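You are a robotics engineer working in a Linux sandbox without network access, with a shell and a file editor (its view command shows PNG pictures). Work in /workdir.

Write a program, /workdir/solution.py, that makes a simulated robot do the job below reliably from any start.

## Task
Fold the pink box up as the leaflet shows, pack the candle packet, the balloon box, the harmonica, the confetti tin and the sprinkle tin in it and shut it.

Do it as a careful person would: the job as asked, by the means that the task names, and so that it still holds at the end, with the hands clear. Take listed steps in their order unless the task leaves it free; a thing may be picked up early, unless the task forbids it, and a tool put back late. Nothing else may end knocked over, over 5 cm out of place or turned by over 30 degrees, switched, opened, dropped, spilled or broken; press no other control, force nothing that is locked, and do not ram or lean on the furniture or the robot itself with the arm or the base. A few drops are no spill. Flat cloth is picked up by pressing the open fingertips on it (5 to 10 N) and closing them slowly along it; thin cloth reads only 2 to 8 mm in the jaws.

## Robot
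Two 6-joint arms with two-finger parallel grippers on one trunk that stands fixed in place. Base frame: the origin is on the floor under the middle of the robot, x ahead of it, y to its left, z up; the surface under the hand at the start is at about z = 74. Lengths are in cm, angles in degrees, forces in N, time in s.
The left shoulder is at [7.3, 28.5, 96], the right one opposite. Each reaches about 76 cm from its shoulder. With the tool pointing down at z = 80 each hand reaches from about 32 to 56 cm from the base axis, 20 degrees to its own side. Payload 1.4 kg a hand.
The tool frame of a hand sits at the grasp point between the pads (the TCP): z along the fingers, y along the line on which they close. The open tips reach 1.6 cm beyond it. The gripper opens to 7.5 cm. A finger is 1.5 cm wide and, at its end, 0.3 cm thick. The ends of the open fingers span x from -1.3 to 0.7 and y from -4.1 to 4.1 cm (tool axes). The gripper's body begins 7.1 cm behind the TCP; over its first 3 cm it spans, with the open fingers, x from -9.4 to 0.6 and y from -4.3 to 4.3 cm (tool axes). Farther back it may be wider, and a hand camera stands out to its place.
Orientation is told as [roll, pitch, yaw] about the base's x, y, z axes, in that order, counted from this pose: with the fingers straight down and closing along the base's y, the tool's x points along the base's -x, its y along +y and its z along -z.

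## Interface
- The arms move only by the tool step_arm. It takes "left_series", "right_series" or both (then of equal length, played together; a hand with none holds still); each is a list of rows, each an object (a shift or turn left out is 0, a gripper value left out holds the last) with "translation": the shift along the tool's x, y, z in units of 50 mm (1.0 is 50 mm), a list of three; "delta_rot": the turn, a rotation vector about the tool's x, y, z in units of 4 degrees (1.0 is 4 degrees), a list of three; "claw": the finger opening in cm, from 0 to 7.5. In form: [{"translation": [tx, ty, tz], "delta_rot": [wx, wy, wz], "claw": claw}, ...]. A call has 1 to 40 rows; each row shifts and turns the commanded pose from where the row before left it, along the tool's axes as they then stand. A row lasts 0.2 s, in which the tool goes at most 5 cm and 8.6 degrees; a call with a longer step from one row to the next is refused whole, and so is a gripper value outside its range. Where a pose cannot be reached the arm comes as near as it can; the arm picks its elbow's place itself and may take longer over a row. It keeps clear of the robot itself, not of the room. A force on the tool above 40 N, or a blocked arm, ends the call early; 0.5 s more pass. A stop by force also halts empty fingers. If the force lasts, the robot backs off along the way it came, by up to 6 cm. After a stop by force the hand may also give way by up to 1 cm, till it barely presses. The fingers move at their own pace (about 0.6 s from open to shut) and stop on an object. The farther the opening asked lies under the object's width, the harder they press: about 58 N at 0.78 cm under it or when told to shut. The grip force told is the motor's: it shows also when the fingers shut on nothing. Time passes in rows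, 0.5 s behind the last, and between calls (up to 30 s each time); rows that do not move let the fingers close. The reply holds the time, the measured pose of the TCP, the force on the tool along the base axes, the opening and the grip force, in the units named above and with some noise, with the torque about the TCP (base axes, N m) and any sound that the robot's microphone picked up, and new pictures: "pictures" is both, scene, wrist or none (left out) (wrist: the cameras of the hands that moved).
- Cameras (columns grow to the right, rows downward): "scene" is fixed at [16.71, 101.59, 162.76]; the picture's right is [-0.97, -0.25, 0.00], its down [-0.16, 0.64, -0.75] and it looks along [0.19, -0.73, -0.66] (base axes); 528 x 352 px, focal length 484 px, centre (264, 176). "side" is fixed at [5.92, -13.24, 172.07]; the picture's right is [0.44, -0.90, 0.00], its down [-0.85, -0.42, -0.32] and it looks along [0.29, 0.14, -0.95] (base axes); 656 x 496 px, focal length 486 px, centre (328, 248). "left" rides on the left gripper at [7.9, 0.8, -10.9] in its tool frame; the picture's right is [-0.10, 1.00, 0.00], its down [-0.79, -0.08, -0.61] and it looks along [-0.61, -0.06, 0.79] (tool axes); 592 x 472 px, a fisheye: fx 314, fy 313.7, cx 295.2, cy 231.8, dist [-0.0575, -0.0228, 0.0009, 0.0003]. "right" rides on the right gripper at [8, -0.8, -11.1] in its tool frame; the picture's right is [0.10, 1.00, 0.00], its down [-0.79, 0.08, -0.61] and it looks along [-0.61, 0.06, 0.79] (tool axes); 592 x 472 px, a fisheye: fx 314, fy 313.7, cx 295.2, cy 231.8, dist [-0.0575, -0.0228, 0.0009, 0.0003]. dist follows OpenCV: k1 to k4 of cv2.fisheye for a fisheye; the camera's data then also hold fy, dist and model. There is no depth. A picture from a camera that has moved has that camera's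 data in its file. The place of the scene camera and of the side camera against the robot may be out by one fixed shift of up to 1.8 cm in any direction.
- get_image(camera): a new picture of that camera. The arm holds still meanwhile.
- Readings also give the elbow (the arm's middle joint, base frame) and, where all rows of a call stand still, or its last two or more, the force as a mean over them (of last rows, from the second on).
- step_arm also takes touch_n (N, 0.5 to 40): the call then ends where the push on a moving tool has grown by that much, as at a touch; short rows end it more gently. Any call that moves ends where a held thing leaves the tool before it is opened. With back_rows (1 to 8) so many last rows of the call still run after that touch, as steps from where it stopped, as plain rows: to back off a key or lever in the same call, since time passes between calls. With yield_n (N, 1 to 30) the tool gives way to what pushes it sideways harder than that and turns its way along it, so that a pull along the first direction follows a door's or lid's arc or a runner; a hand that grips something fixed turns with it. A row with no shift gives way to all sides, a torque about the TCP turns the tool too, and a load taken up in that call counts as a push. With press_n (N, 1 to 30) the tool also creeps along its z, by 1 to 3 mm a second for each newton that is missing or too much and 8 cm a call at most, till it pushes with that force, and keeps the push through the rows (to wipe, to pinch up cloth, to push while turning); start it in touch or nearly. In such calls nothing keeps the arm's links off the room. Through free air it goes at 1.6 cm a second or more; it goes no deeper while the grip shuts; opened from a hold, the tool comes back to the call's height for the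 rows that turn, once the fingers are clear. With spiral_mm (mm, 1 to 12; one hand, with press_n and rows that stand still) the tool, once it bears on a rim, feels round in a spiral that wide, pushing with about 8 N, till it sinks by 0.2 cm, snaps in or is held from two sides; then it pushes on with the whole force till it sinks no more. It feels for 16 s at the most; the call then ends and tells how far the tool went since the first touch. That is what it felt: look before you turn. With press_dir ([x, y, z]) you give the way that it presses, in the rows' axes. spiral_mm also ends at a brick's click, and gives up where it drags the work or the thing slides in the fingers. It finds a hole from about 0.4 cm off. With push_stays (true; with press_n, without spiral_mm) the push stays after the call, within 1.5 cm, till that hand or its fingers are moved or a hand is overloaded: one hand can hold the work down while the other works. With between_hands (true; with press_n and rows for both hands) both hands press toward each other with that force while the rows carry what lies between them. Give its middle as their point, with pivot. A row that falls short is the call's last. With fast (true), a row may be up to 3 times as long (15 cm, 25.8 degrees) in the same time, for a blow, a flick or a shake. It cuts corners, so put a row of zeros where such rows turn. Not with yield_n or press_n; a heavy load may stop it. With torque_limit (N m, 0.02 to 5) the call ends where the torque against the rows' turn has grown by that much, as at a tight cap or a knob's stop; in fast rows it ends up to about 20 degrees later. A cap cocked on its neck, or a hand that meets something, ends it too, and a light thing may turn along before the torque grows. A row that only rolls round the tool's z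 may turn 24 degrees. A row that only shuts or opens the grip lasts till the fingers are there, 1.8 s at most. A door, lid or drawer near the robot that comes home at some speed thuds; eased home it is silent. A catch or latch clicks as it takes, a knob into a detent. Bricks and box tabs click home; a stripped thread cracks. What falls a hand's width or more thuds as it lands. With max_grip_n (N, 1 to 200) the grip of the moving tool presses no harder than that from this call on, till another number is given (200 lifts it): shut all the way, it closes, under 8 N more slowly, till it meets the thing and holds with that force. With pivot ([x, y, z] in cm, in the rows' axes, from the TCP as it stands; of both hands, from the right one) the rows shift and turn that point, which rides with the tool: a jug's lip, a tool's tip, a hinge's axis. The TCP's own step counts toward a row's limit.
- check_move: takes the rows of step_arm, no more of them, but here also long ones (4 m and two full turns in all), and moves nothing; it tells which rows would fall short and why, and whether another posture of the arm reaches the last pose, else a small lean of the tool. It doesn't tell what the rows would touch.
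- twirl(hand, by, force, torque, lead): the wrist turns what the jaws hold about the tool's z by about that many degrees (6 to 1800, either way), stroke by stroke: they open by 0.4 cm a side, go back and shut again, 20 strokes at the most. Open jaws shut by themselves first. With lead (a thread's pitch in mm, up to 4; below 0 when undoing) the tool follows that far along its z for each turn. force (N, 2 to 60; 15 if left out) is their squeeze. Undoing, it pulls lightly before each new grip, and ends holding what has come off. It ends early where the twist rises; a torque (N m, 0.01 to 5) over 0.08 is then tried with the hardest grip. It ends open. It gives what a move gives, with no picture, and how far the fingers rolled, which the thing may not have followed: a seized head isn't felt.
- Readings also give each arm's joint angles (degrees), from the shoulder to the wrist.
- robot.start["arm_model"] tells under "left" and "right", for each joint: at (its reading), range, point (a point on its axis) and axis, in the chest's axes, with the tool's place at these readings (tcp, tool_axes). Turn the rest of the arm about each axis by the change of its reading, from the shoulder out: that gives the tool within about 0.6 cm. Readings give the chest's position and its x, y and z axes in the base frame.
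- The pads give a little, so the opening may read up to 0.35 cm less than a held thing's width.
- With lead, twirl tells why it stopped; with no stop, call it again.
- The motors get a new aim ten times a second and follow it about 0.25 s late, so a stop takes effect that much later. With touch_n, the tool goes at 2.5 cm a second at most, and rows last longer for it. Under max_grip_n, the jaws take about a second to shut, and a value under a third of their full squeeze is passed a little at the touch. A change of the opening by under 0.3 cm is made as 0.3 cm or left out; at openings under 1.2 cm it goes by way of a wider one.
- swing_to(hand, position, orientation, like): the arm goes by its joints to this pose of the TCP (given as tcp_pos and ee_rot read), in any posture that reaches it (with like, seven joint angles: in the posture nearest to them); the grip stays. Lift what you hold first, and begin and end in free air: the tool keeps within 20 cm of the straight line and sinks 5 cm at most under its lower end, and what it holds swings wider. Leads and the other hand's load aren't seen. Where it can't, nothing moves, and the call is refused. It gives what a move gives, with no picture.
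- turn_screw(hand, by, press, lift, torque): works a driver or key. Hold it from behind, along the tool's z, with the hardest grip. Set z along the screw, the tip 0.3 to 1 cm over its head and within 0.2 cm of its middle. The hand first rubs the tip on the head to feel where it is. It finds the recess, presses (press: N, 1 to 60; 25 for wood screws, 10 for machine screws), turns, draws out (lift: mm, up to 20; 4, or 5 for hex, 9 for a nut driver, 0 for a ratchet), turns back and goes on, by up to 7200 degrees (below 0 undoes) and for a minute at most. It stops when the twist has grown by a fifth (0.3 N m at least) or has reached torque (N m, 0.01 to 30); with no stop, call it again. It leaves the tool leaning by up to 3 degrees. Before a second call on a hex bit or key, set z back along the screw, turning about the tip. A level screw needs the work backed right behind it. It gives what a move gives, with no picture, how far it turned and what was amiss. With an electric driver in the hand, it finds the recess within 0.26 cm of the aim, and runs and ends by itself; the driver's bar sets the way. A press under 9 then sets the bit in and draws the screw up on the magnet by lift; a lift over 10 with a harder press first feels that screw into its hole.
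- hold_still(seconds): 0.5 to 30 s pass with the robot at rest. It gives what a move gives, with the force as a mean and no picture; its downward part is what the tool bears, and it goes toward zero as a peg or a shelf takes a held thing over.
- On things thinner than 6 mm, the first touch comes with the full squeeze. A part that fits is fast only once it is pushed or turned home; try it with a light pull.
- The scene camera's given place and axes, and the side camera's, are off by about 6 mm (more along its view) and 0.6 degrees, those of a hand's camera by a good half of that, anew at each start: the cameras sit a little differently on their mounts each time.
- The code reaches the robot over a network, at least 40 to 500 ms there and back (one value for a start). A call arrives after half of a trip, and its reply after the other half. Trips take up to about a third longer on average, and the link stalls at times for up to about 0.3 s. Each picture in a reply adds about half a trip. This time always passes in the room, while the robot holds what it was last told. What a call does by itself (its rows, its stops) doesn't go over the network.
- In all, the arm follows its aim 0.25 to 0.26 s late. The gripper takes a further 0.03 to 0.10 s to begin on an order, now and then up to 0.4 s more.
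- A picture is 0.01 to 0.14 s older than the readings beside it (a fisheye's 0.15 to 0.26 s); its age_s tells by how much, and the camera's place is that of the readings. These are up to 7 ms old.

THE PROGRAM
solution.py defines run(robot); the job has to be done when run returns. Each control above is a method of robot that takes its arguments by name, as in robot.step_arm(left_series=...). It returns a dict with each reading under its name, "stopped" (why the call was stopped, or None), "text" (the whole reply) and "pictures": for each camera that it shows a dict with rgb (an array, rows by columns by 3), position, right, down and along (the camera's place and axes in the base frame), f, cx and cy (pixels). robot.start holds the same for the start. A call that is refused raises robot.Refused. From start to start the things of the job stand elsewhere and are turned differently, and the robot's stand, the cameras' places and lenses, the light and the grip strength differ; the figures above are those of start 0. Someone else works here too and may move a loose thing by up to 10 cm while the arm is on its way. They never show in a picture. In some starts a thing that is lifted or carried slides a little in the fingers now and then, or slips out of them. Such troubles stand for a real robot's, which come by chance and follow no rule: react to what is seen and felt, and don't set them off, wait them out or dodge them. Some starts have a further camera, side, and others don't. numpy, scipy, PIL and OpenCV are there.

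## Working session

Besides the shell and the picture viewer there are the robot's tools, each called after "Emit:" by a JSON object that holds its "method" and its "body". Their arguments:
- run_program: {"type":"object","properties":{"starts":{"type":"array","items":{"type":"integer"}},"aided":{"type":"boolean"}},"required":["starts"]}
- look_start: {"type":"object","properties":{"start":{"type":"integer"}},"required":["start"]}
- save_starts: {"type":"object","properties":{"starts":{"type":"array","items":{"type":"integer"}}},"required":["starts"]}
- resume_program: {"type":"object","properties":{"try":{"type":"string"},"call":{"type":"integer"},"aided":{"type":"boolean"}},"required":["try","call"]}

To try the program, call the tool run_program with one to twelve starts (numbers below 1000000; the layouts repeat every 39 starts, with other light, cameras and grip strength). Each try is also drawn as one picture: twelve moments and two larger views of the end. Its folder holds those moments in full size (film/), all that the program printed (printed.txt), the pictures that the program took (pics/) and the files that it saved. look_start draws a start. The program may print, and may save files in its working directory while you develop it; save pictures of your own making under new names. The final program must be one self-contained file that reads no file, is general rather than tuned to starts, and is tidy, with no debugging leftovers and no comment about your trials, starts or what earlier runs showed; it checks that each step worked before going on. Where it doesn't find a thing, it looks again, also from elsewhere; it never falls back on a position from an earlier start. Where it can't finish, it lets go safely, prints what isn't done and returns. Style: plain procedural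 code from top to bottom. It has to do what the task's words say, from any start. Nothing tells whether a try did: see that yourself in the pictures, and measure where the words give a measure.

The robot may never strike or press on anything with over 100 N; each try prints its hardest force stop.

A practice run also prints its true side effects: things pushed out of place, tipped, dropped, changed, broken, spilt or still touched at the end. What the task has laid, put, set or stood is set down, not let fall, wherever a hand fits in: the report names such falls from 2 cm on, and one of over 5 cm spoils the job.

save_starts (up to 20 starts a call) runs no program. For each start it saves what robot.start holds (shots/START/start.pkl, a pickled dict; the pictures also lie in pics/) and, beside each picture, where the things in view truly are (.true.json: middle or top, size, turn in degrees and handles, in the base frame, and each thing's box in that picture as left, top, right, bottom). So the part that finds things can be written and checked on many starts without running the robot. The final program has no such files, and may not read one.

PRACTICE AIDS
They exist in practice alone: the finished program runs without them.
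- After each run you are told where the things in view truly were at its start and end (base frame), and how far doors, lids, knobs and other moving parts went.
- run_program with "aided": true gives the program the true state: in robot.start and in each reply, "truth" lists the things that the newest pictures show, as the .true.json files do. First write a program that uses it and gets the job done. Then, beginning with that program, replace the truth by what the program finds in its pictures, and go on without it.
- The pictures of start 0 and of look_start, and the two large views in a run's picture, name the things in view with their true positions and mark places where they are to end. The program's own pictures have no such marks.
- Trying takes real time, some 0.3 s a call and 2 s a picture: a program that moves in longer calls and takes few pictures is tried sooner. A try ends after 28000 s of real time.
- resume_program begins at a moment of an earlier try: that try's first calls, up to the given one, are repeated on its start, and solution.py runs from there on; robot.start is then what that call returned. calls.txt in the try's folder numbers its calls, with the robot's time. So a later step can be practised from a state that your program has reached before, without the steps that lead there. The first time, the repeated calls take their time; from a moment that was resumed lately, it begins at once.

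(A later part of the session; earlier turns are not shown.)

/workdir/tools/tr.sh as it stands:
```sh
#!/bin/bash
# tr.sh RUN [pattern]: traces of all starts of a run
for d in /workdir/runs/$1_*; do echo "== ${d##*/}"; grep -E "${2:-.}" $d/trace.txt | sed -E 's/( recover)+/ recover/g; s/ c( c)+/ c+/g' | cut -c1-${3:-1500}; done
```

Emit:
{"method": "run_program", "body": {"starts": [0,14,23,32], "aided": true}}

```text
start 0: the program ran to its end; ended at 588 s after 228 calls; force stops 0; side effects: none; picture: runs/095_start0/film.png
truly, at the start (base frame, cm): pink box middle [39.1, 12.3, 74.1], turned -16.0 degrees; candle packet middle [27.5, -11.7, 74.8], turned 117.0 degrees; pink box inside top [39.1, 12.4, 74.3], turned -16.0 degrees; balloon box middle [37.3, -28.3, 74.9], turned -47.0 degrees; harmonica middle [35.4, -16.1, 74.8], turned -105.0 degrees; confetti tin middle [50.6, -19.9, 74.8], turned 65.0 degrees; sprinkle tin middle [29.3, -25.9, 74.9], turned -146.0 degrees; pink box left front ear middle [25.5, 7.0, 74.1], turned to 0.0 degrees (shut 90.0, open 0.0); pink box inner wall middle [35.5, -0.4, 74.1], turned to 0.0 degrees (shut 90.0, open 0.0); pink box wall top middle [36.1, 1.8, 74.1], turned to -0.0 degrees (shut 90.0, open 0.0); pink box front wall middle [36.7, 4.0, 74.1], turned to -0.0 degrees (shut 90.0, open 0.0); pink box left side middle [27.9, 15.4, 74.1], turned to 0.0 degrees (shut 90.0, open 0.0); pink box right front ear middle [47.9, 0.7, 74.1], turned to 0.0 degrees (shut 90.0, open 0.0); pink box left back ear middle [30.2, 23.6, 74.1], turned to 0.0 degrees (shut 90.0, open 0.0); pink box back wall middle [41.4, 20.6, 74.1], turned to -0.0 degrees (shut 90.0, open 0.0); pink box right side middle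 [50.2, 9.2, 74.1], turned to 0.0 degrees (shut 90.0, open 0.0)
truly, at the end (base frame, cm): pink box middle [37.3, 26.0, 74.2], turned 1.0 degrees; candle packet middle [27.5, -11.7, 74.8], turned 117.0 degrees; pink box inside top [37.3, 26.1, 74.3], turned 1.0 degrees; balloon box middle [37.3, -28.3, 74.9], turned -47.0 degrees; harmonica middle [35.4, -16.1, 74.8], turned -105.0 degrees; confetti tin middle [50.6, -19.9, 74.8], turned 65.0 degrees; sprinkle tin middle [29.3, -25.9, 74.9], turned -146.0 degrees; pink box inner wall middle [37.7, 12.8, 74.3], turned to -0.9 degrees (shut 90.0, open 0.0); pink box wall top middle [37.6, 15.0, 74.2], turned to 4.7 degrees (shut 90.0, open 0.0); pink box front wall middle [37.6, 17.3, 74.1], turned to -0.0 degrees (shut 90.0, open 0.0); pink box left front ear middle [28.4, 18.2, 77.0], turned to 60.2 degrees (shut 90.0, open 0.0); pink box right front ear middle [46.2, 18.6, 76.8], turned to 58.5 degrees (shut 90.0, open 0.0); pink box left side middle [26.5, 25.7, 75.7], turned to 53.9 degrees (shut 90.0, open 0.0); pink box right side middle [47.8, 26.2, 75.9], turned to 64.3 degrees (shut 90.0, open 0.0); pink box back wall middle [37.1, 34.6, 74.2], turned to -0.0 degrees (shut 90.0, open 0.0); pink box left back ear middle [26.3, 34.2, 75.7], turned to 0.0 degrees (shut 90.0, open 0.0)
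truly, parts that move: pink box left front ear turns from 90 (shut) to 0 (open) degrees: 0 at the start, 0 to 117.1 on the way, 60.2 at the end; pink box inner wall turns from 90 (shut) to 0 (open) degrees: 0 at the start, -1.2 to 0 on the way, -0.9 at the end; pink box wall top turns from 90 (shut) to 0 (open) degrees: -0 at the start, -0 to 4.7 on the way, 4.7 at the end; pink box front wall turns from 90 (shut) to 0 (open) degrees: -0 at the start, -0.1 to 0.4 on the way, -0 at the end; pink box left side turns from 90 (shut) to 0 (open) degrees: 0 at the start, 0 to 86 on the way, 53.9 at the end; pink box right front ear turns from 90 (shut) to 0 (open) degrees: 0 at the start, -0.1 to 113.1 on the way, 58.5 at the end; pink box left back ear turns from 90 (shut) to 0 (open) degrees: 0 at the start, 0 to 0 on the way, 0 at the end; pink box back wall turns from 90 (shut) to 0 (open) degrees: -0 at the start, -0 to -0 on the way, -0 at the end
FAILED in crease_hood 225 folding the hood

start 14: the program ran to its end; ended at 475 s after 208 calls; force stops 1, the hardest at 40 N; side effects: none; picture: runs/095_start14/film.png
truly, at the start (base frame, cm): pink box middle [49.1, 17.9, 74.1], turned -3.0 degrees; candle packet middle [49.8, -25.7, 74.8], turned 123.0 degrees; pink box inside top [49.1, 18.1, 74.3], turned -3.0 degrees; balloon box middle [34.6, -26.3, 74.9], turned 124.0 degrees; harmonica middle [25.7, -12.2, 74.8], turned -43.0 degrees; confetti tin middle [52.1, -9.8, 74.8], turned 63.0 degrees; sprinkle tin middle [37.0, -10.5, 74.9], turned 174.0 degrees; pink box left front ear middle [37.1, 9.8, 74.1], turned to 0.0 degrees (shut 90.0, open 0.0); pink box left side middle [37.5, 18.5, 74.1], turned to 0.0 degrees (shut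 90.0, open 0.0); pink box front wall middle [48.7, 9.3, 74.1], turned to -0.0 degrees (shut 90.0, open 0.0); pink box wall top middle [48.6, 7.0, 74.1], turned to -0.0 degrees (shut 90.0, open 0.0); pink box inner wall middle [48.5, 4.8, 74.1], turned to 0.0 degrees (shut 90.0, open 0.0); pink box left back ear middle [38.0, 27.0, 74.1], turned to 0.0 degrees (shut 90.0, open 0.0); pink box back wall middle [49.6, 26.5, 74.1], turned to -0.0 degrees (shut 90.0, open 0.0); pink box left lid wing middle [39.3, 35.4, 74.1], turned to 0.0 degrees (shut 90.0, open 0.0); pink box right front ear middle [60.3, 8.6, 74.1], turned to 0.0 degrees (shut 90.0, open 0.0)
truly, at the end (base frame, cm): pink box middle [39.5, 26.7, 74.2], turned -1.0 degrees; candle packet middle [49.8, -25.7, 74.8], turned 123.0 degrees; pink box inside top [39.6, 26.9, 74.3], turned -1.0 degrees; balloon box middle [34.6, -26.3, 74.9], turned 124.0 degrees; harmonica middle [25.7, -12.2, 74.8], turned -43.0 degrees; confetti tin middle [52.1, -9.8, 74.8], turned 63.0 degrees; sprinkle tin middle [37.0, -10.5, 74.9], turned 174.0 degrees; pink box inner wall middle [39.4, 13.7, 74.7], turned to 0.2 degrees (shut 90.0, open 0.0); pink box wall top middle [39.4, 15.8, 74.2], turned to 13.2 degrees (shut 90.0, open 0.0); pink box front wall middle [39.4, 18.1, 74.1], turned to 0.0 degrees (shut 90.0, open 0.0); pink box left front ear middle [30.6, 19.3, 76.9], turned to 59.0 degrees (shut 90.0, open 0.0); pink box right front ear middle [48.6, 19.0, 76.9], turned to 57.2 degrees (shut 90.0, open 0.0); pink box left side middle [28.9, 26.9, 75.8], turned to 58.6 degrees (shut 90.0, open 0.0); pink box right side middle [50.4, 26.6, 75.7], turned to 54.0 degrees (shut 90.0, open 0.0); pink box back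 wall middle [39.7, 35.4, 74.2], turned to -0.0 degrees (shut 90.0, open 0.0); pink box left back ear middle [29.0, 35.4, 75.8], turned to 0.0 degrees (shut 90.0, open 0.0)
truly, parts that move: pink box left front ear turns from 90 (shut) to 0 (open) degrees: 0 at the start, 0 to 117 on the way, 59 at the end; pink box left side turns from 90 (shut) to 0 (open) degrees: 0 at the start, 0 to 89.2 on the way, 58.6 at the end; pink box front wall turns from 90 (shut) to 0 (open) degrees: -0 at the start, -0.1 to 0.3 on the way, 0 at the end; pink box wall top turns from 90 (shut) to 0 (open) degrees: -0 at the start, -0 to 13.2 on the way, 13.2 at the end; pink box inner wall turns from 90 (shut) to 0 (open) degrees: 0 at the start, -1.3 to 1.3 on the way, 0.2 at the end; pink box left back ear turns from 90 (shut) to 0 (open) degrees: 0 at the start, 0 to 0 on the way, 0 at the end; pink box back wall turns from 90 (shut) to 0 (open) degrees: -0 at the start, -0.1 to -0 on the way, -0 at the end; pink box left lid wing turns from 90 (shut) to 0 (open) degrees: 0 at the start, 0 to 0 on the way, 0 at the end
FAILED in crease_hood 205 folding the hood

start 23: the program ran to its end; ended at 369 s after 212 calls; force stops 0; side effects: none; picture: runs/095_start23/film.png
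truly, at the start (base frame, cm): pink box middle [33.2, 10.0, 74.1], turned -7.0 degrees; candle packet middle [20.9, -24.7, 74.8], turned 101.0 degrees; pink box inside top [33.2, 10.2, 74.3], turned -7.0 degrees; balloon box middle [46.6, -20.2, 74.9], turned -77.0 degrees; harmonica middle [38.8, -23.8, 74.8], turned -105.0 degrees; confetti tin middle [36.5, -13.9, 74.8], turned -20.0 degrees; sprinkle tin middle [28.9, -16.5, 74.9], turned -125.0 degrees; pink box front wall middle [32.2, 1.5, 74.1], turned to -0.0 degrees (shut 90.0, open 0.0); pink box wall top middle [31.9, -0.8, 74.1], turned to -0.0 degrees (shut 90.0, open 0.0); pink box inner wall middle [31.6, -3.0, 74.1], turned to 0.0 degrees (shut 90.0, open 0.0); pink box left front ear middle [20.6, 2.7, 74.1], turned to 0.0 degrees (shut 90.0, open 0.0); pink box left side middle [21.7, 11.4, 74.1], turned to 0.0 degrees (shut 90.0, open 0.0); pink box right front ear middle [43.7, -0.1, 74.1], turned to 0.0 degrees (shut 90.0, open 0.0); pink box back wall middle [34.3, 18.6, 74.1], turned to -0.0 degrees (shut 90.0, open 0.0); pink box left back ear middle [22.7, 19.9, 74.1], turned to 0.0 degrees (shut 90.0, open 0.0); pink box right side middle [44.7, 8.6, 74.1], turned to 0.0 degrees (shut 90.0, open 0.0)
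truly, at the end (base frame, cm): pink box middle [36.0, 27.3, 74.2], turned 2.0 degrees; candle packet middle [20.9, -24.7, 74.8], turned 101.0 degrees; pink box inside top [36.0, 27.5, 74.3], turned 2.0 degrees; balloon box middle [46.6, -20.2, 74.9], turned -77.0 degrees; harmonica middle [38.8, -23.8, 74.8], turned -105.0 degrees; confetti tin middle [36.5, -13.9, 74.8], turned -20.0 degrees; sprinkle tin middle [28.9, -16.5, 74.9], turned -125.0 degrees; pink box left side middle [24.4, 26.9, 74.2], turned to 0.1 degrees (shut 90.0, open 0.0); pink box left back ear middle [24.2, 35.4, 74.2], turned to 0.2 degrees (shut 90.0, open 0.0); pink box left front ear middle [24.8, 18.1, 74.2], turned to 0.0 degrees (shut 90.0, open 0.0); pink box back wall middle [35.7, 35.9, 74.2], turned to -0.0 degrees (shut 90.0, open 0.0); pink box front wall middle [36.4, 18.7, 74.2], turned to 0.0 degrees (shut 90.0, open 0.0); pink box wall top middle [36.4, 16.4, 74.2], turned to -0.0 degrees (shut 90.0, open 0.0); pink box left lid wing middle [24.8, 43.9, 74.2], turned to 0.0 degrees (shut 90.0, open 0.0); pink box inner wall middle [36.5, 14.2, 74.2], turned to -0.0 degrees (shut 90.0, open 0.0); pink box lid middle [35.4, 44.0, 74.2], turned to 0.0 degrees (shut 90.0, open 0.0)
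truly, parts that move: pink box front wall turns from 90 (shut) to 0 (open) degrees: -0 at the start, -0 to 0.1 on the way, 0 at the end; pink box wall top turns from 90 (shut) to 0 (open) degrees: -0 at the start, -0 to -0 on the way, -0 at the end; pink box inner wall turns from 90 (shut) to 0 (open) degrees: 0 at the start, 0 to 0 on the way, -0 at the end; pink box left front ear turns from 90 (shut) to 0 (open) degrees: 0 at the start, 0 to 0 on the way, 0 at the end; pink box left side turns from 90 (shut) to 0 (open) degrees: 0 at the start, 0 to 0.1 on the way, 0.1 at the end; pink box right front ear turns from 90 (shut) to 0 (open) degrees: 0 at the start, 0 to 0 on the way, 0 at the end; pink box back wall turns from 90 (shut) to 0 (open) degrees: -0 at the start, -0 to 0.2 on the way, -0 at the end; pink box left back ear turns from 90 (shut) to 0 (open) degrees: 0 at the start, 0 to 0.2 on the way, 0.2 at the end
FAILED in raise_sides 209 folding the sideL

start 32: the program ran to its end; ended at 643 s after 261 calls; force stops 1, the hardest at 40 N; side effects: none; picture: runs/095_start32/film.png
truly, at the start (base frame, cm): pink box middle [44.0, 9.8, 74.1], turned 15.0 degrees; candle packet middle [54.3, -30.5, 74.8], turned 23.0 degrees; pink box inside top [44.0, 9.9, 74.3], turned 15.0 degrees; balloon box middle [54.0, -11.6, 74.9], turned -99.0 degrees; harmonica middle [36.4, -12.3, 74.8], turned 165.0 degrees; confetti tin middle [40.0, -21.0, 74.8], turned 108.0 degrees; sprinkle tin middle [51.5, -20.6, 74.9], turned 158.0 degrees; pink box left side middle [32.8, 6.7, 74.1], turned to 0.0 degrees (shut 90.0, open 0.0); pink box left back ear middle [30.6, 14.9, 74.1], turned to 0.0 degrees (shut 90.0, open 0.0); pink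 box left front ear middle [35.1, -1.7, 74.1], turned to 0.0 degrees (shut 90.0, open 0.0); pink box back wall middle [41.7, 18.1, 74.1], turned to -0.0 degrees (shut 90.0, open 0.0); pink box left lid wing middle [29.3, 23.3, 74.1], turned to 0.0 degrees (shut 90.0, open 0.0); pink box front wall middle [46.3, 1.4, 74.1], turned to -0.0 degrees (shut 90.0, open 0.0); pink box lid middle [39.6, 25.9, 74.1], turned to -0.0 degrees (shut 90.0, open 0.0); pink box wall top middle [46.9, -0.8, 74.1], turned to -0.0 degrees (shut 90.0, open 0.0); pink box inner wall middle [47.5, -2.9, 74.1], turned to 0.0 degrees (shut 90.0, open 0.0)
truly, at the end (base frame, cm): pink box middle [41.3, 24.8, 74.2], turned -2.0 degrees; candle packet middle [54.3, -30.5, 74.8], turned 23.0 degrees; pink box inside top [41.3, 24.9, 74.3], turned -2.0 degrees; balloon box middle [54.0, -11.6, 74.9], turned -99.0 degrees; harmonica middle [36.4, -12.3, 74.8], turned 165.0 degrees; confetti tin middle [40.0, -21.0, 74.8], turned 108.0 degrees; sprinkle tin middle [51.5, -20.6, 74.9], turned 158.0 degrees; pink box inner wall middle [40.9, 11.6, 74.3], turned to -0.9 degrees (shut 90.0, open 0.0); pink box wall top middle [41.0, 13.8, 74.2], turned to 4.6 degrees (shut 90.0, open 0.0); pink box front wall middle [41.1, 16.1, 74.1], turned to -0.0 degrees (shut 90.0, open 0.0); pink box right front ear middle [50.2, 16.8, 76.9], turned to 55.4 degrees (shut 90.0, open 0.0); pink box left front ear middle [32.0, 17.4, 76.9], turned to 58.6 degrees (shut 90.0, open 0.0); pink box right side middle [52.0, 24.4, 75.8], turned to 56.3 degrees (shut 90.0, open 0.0); pink box left side middle [30.5, 25.1, 75.7], turned to 54.1 degrees (shut 90.0, open 0.0); pink box back wall middle [41.6, 33.4, 74.2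], turned to 0.0 degrees (shut 90.0, open 0.0); pink box right back ear middle [52.3, 33.0, 75.8], turned to 0.3 degrees (shut 90.0, open 0.0)
truly, parts that move: pink box left side turns from 90 (shut) to 0 (open) degrees: 0 at the start, 0 to 86.7 on the way, 54.1 at the end; pink box left back ear turns from 90 (shut) to 0 (open) degrees: 0 at the start, 0 to 0.1 on the way, 0.1 at the end; pink box left front ear turns from 90 (shut) to 0 (open) degrees: 0 at the start, 0 to 114.9 on the way, 58.6 at the end; pink box back wall turns from 90 (shut) to 0 (open) degrees: -0 at the start, -0.2 to -0 on the way, 0 at the end; pink box left lid wing turns from 90 (shut) to 0 (open) degrees: 0 at the start, 0 to 0 on the way, 0 at the end; pink box front wall turns from 90 (shut) to 0 (open) degrees: -0 at the start, -0.1 to 0.3 on the way, -0 at the end; pink box lid turns from 90 (shut) to 0 (open) degrees: -0 at the start, -0 to -0 on the way, 0 at the end; pink box wall top turns from 90 (shut) to 0 (open) degrees: -0 at the start, -0 to 4.7 on the way, 4.6 at the end
FAILED in crease_hood 258 folding the hood
```

```bash
cd /workdir; tools/tr.sh 095 | sed -E 's/ @[-0-9,\/]+\]/]/g'
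```

```text
== 095_start0
PREPARE 0: c+ 
RAISE_SIDES 29: [31 sL=0] [33 sL=0] prise(sideL) [40 sL=4] prise(sideL) [48 sL=10] stroke(sideL) >48 [51 sL=18] stroke(sideL) >60 [54 sL=24] stroke(sideL) >87 [57 sL=37] stroke(sideL) >111 [60 sL=54] carry(sideL) [62 sL=54] [65 sL=54] [67 sR=0] [69 sR=0] prise(sideR) [75 sR=4] stroke(sideR) >37 [78 sR=11] stroke(sideR) >51 [81 sR=19] stroke(sideR) >80 [84 sR=31] stroke(sideR) >99 [87 sR=48] stroke(sideR) >110 [90 sR=64] 
FOLD_FRONT_EARS 91: carry(sideL) [93 sL=54] [96 sL=54] sweep_ear(L) [98 feL=0 sL=54] [102 feL=60 sL=54] sweep_ear(R) [104 feR=-0 sR=64] [108 feR=59 sR=64] 
CREASE_HOOD 108: [110 fr=0 top=-0 in=-0] [112 fr=0 top=-0 in=-0] prise(hood) [118 fr=-0 top=2 in=-1] prise(hood) [127 fr=-0 top=2 in=-1] prise(hood) [133 fr=-0 top=2 in=-1] prise(hood) [142 fr=-0 top=3 in=-1] prise(hood) [148 fr=-0 top=3 in=-1] prise(hood) [155 fr=-0 top=3 in=-1] prise(hood) [164 fr=-0 top=3 in=-1] prise(hood) [173 fr=-0 top=3 in=-1] prise(hood) [181 fr=-0 top=4 in=-1] prise(hood) [190 fr=-0 top=4 in=-1] prise(hood) [199 fr=-0 top=4 in=-1] prise(hood) [207 fr=-0 top=4 in=-1] prise(hood) [216 fr=-0 top=4 in=-1] prise(hood) [225 fr=-0 top=5 in=-1] 
FAILED folding the hood ['    ~~~~^^^^^^^^^^^^^^^^^^^^^^^^^^^^^^^^^^^^^^^^^^^^^', "    insist(f'folding the {name}', done, action, tries=14)", '  File "solution.py", line 478, in insist'] recover 
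== 095_start14
PREPARE 0: c+ 
RAISE_SIDES 29: [31 sL=0] [33 sL=0] prise(sideL) [41 sL=3] prise(sideL) [48 sL=11] stroke(sideL) >50 [51 sL=18] stroke(sideL) >78 [54 sL=34] stroke(sideL) { folding the sideL: the left hand cannot reach its aim } recover [60 sL=33] [62 sL=33] [64 sL=33] stroke(sideL) >104 [67 sL=48] stroke(sideL) >111 [70 sL=59] carry(sideL) [72 sL=59] [75 sL=59] [77 sR=0] [79 sR=0] prise(sideR) [85 sR=3] prise(sideR) [91 sR=10] stroke(sideR) <STOP 92 stopped in row 6 (left hand): the force on the tool passed its limit a> { folding the sideR: stopped in row 6 (left hand): the force on the tool passed its limit at } recover [97 sR=10] [99 sR=10] stroke(sideR) >49 [102 sR=17] stroke(sideR) >59 [105 sR=24] stroke(sideR) >87 [108 sR=32] stroke(sideR) >102 [111 sR=52] stroke(sideR) >110 [114 sR=54] 
FOLD_FRONT_EARS 115: carry(sideL) [117 sL=58] [120 sL=59] sweep_ear(L) [122 feL=0 sL=59] [126 feL=60 sL=59] sweep_ear(R) [128 feR=-0 sR=54] [132 feR=58 sR=54] 
CREASE_HOOD 132: [134 fr=0 top=-0 in=-0] [136 fr=0 top=-0 in=-0] prise(hood) [145 fr=-0 top=2 in=-1] prise(hood) [152 fr=-0 top=2 in=-1] prise(hood) [161 fr=-0 top=3 in=-1] prise(hood) [167 fr=-0 top=3 in=-1] prise(hood) [174 fr=0 top=5 in=-1] prise(hood) [181 fr=-0 top=7 in=-1] stroke(hood) >41 [184 fr=0 top=8 in=-1] stroke(hood) >42 [187 fr=0 top=8 in=-1] stroke(hood) >43 [190 fr=0 top=8 in=-1] stroke(hood) >43 [193 fr=0 top=8 in=-1] stroke(hood) >44 [196 fr=0 top=9 in=-1] stroke(hood) >44 [199 fr=0 top=10 in=-0] stroke(hood) >47 [202 fr=-0 top=12 in=-0] stroke(hood) >51 [205 fr=0 top=13 in=0] 
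FAILED folding the hood ['    ~~~~^^^^^^^^^^^^^^^^^^^^^^^^^^^^^^^^^^^^^^^^^^^^^', "    insist(f'folding the {name}', done, action, tries=14)", '  File "solution.py", line 478, in insist'] recover 
== 095_start23
PREPARE 0: c+ 
RAISE_SIDES 27: [29 sR=0] [31 sR=0] prise(sideR) [38 sR=3] prise(sideR) [47 sR=11] stroke(sideR) >51 [50 sR=21] stroke(sideR) >83 [53 sR=38] stroke(sideR) >111 [56 sR=56] carry(sideR) [58 sR=56] [61 sR=56] [63 sL=0] [65 sL=0] prise(sideL) { folding the sideL: row 5 (row 5: the arm would meet the robot's body; short by 0.8 cm and  } recover [72 sL=0] [74 sL=0] prise(sideL) { folding the sideL: row 5 (row 5: the arm would meet the robot's body; short by 0.7 cm and  } recover [84 sL=0] [86 sL=0] prise(sideL) { folding the sideL: row 5 (row 5: the arm would meet the robot's body; short by 0.8 cm and  } recover [96 sL=0] [98 sL=0] prise(sideL) { folding the sideL: row 4 (row 4: the arm would meet the robot's body; short by 0.3 cm and  } recover [105 sL=0] [107 sL=0] prise(sideL) { folding the sideL: row 5 (row 5: the arm would meet the robot's body; short by 0.7 cm and  } recover [117 sL=0] [119 sL=0] prise(sideL) { folding the sideL: row 5 (row 5: the arm would meet the robot's body; short by 0.8 cm and  } recover [128 sL=0] [130 sL=0] prise(sideL) { folding the sideL: row 5 (row 5: the arm would meet the robot's body; short by 0.7 cm and  } recover [140 sL=0] [142 sL=0] prise(sideL) { folding the sideL: row 5 (row 5: the arm would meet the robot's bo
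FAILED folding the sideL ['    ~~~~^^^^^^^^^^^^^^^^^^^^^^^^^^^^^^^^^^^^^^^^^^^^^^', "    insist(f'folding the {name}', done, action, tries=14)", '  File "solution.py", line 478, in insist'] recover 
== 095_start32
PREPARE 0: c+ 
RAISE_SIDES 29: [31 sL=0] [33 sL=0] prise(sideL) [39 sL=3] prise(sideL) [45 sL=11] stroke(sideL) >50 [48 sL=18] stroke(sideL) >79 [51 sL=35] stroke(sideL) >109 [54 sL=54] carry(sideL) [56 sL=54] [59 sL=54] [61 sR=0] [63 sR=0] prise(sideR) [72 sR=4] prise(sideR) [78 sR=11] stroke(sideR) >51 [81 sR=18] stroke(sideR) >79 [84 sR=26] stroke(sideR) <STOP 86 stopped in row 14 (left hand): the force on the tool passed its limit > { folding the sideR: stopped in row 14 (left hand): the force on the tool passed its limit a } recover [91 sR=34] [93 sR=34] stroke(sideR) >106 [96 sR=52] carry(sideL) [99 sL=54] [102 sL=54] [104 sR=52] [106 sR=52] stroke(sideR) >111 [109 sR=57] 
FOLD_FRONT_EARS 110: sweep_ear(L) [112 feL=0 sL=54] [116 feL=59 sL=54] sweep_ear(R) [118 feR=0 sR=57] <STOP 120 stopped in row 16 (left hand): the held thing left the tool; the comma> [123 feR=56 sR=56] 
CREASE_HOOD 123: carry(sideL) [125 sL=54] [128 sL=54] [130 fr=0 top=-0 in=-0] [132 fr=0 top=-0 in=-0] prise(hood) [141 fr=-0 top=1 in=-0] prise(hood) [150 fr=-0 top=3 in=-1] prise(hood) [159 fr=-0 top=3 in=-1] prise(hood) [168 fr=-0 top=4 in=-1] prise(hood) [177 fr=-0 top=4 in=-1] prise(hood) [186 fr=-0 top=4 in=-1] prise(hood) [195 fr=-0 top=4 in=-1] prise(hood) [204 fr=0 top=4 in=-1] prise(hood) [213 fr=-0 top=4 in=-1] prise(hood) [222 fr=-0 top=4 in=-1] prise(hood) [231 fr=-0 top=4 in=-1] prise(hood) [240 fr=-0 top=4 in=-1] prise(hood) [249 fr=-0 top=4 in=-1] prise(hood) [258 fr=-0 top=5 in=-1] 
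FAILED folding the hood ['    ~~~~^^^^^^^^^^^^^^^^^^^^^^^^^^^^^^^^^^^^^^^^^^^^^', "    insist(f'folding the {name}', done, action, tries=14)", '  File "solution.py", line 478, in insist'] recover 
```

```bash
cd /workdir && ls && wc -l src/*.py
```

```text
dev
pics
runs
shots
solution.py
src
start0
tmp
tools
  478 src/1_arm.py
   87 src/2_model.py
  172 src/3_see.py
  530 src/4_fold.py
   83 src/6_main.py
  116 src/9_dev.py
 1466 total
```

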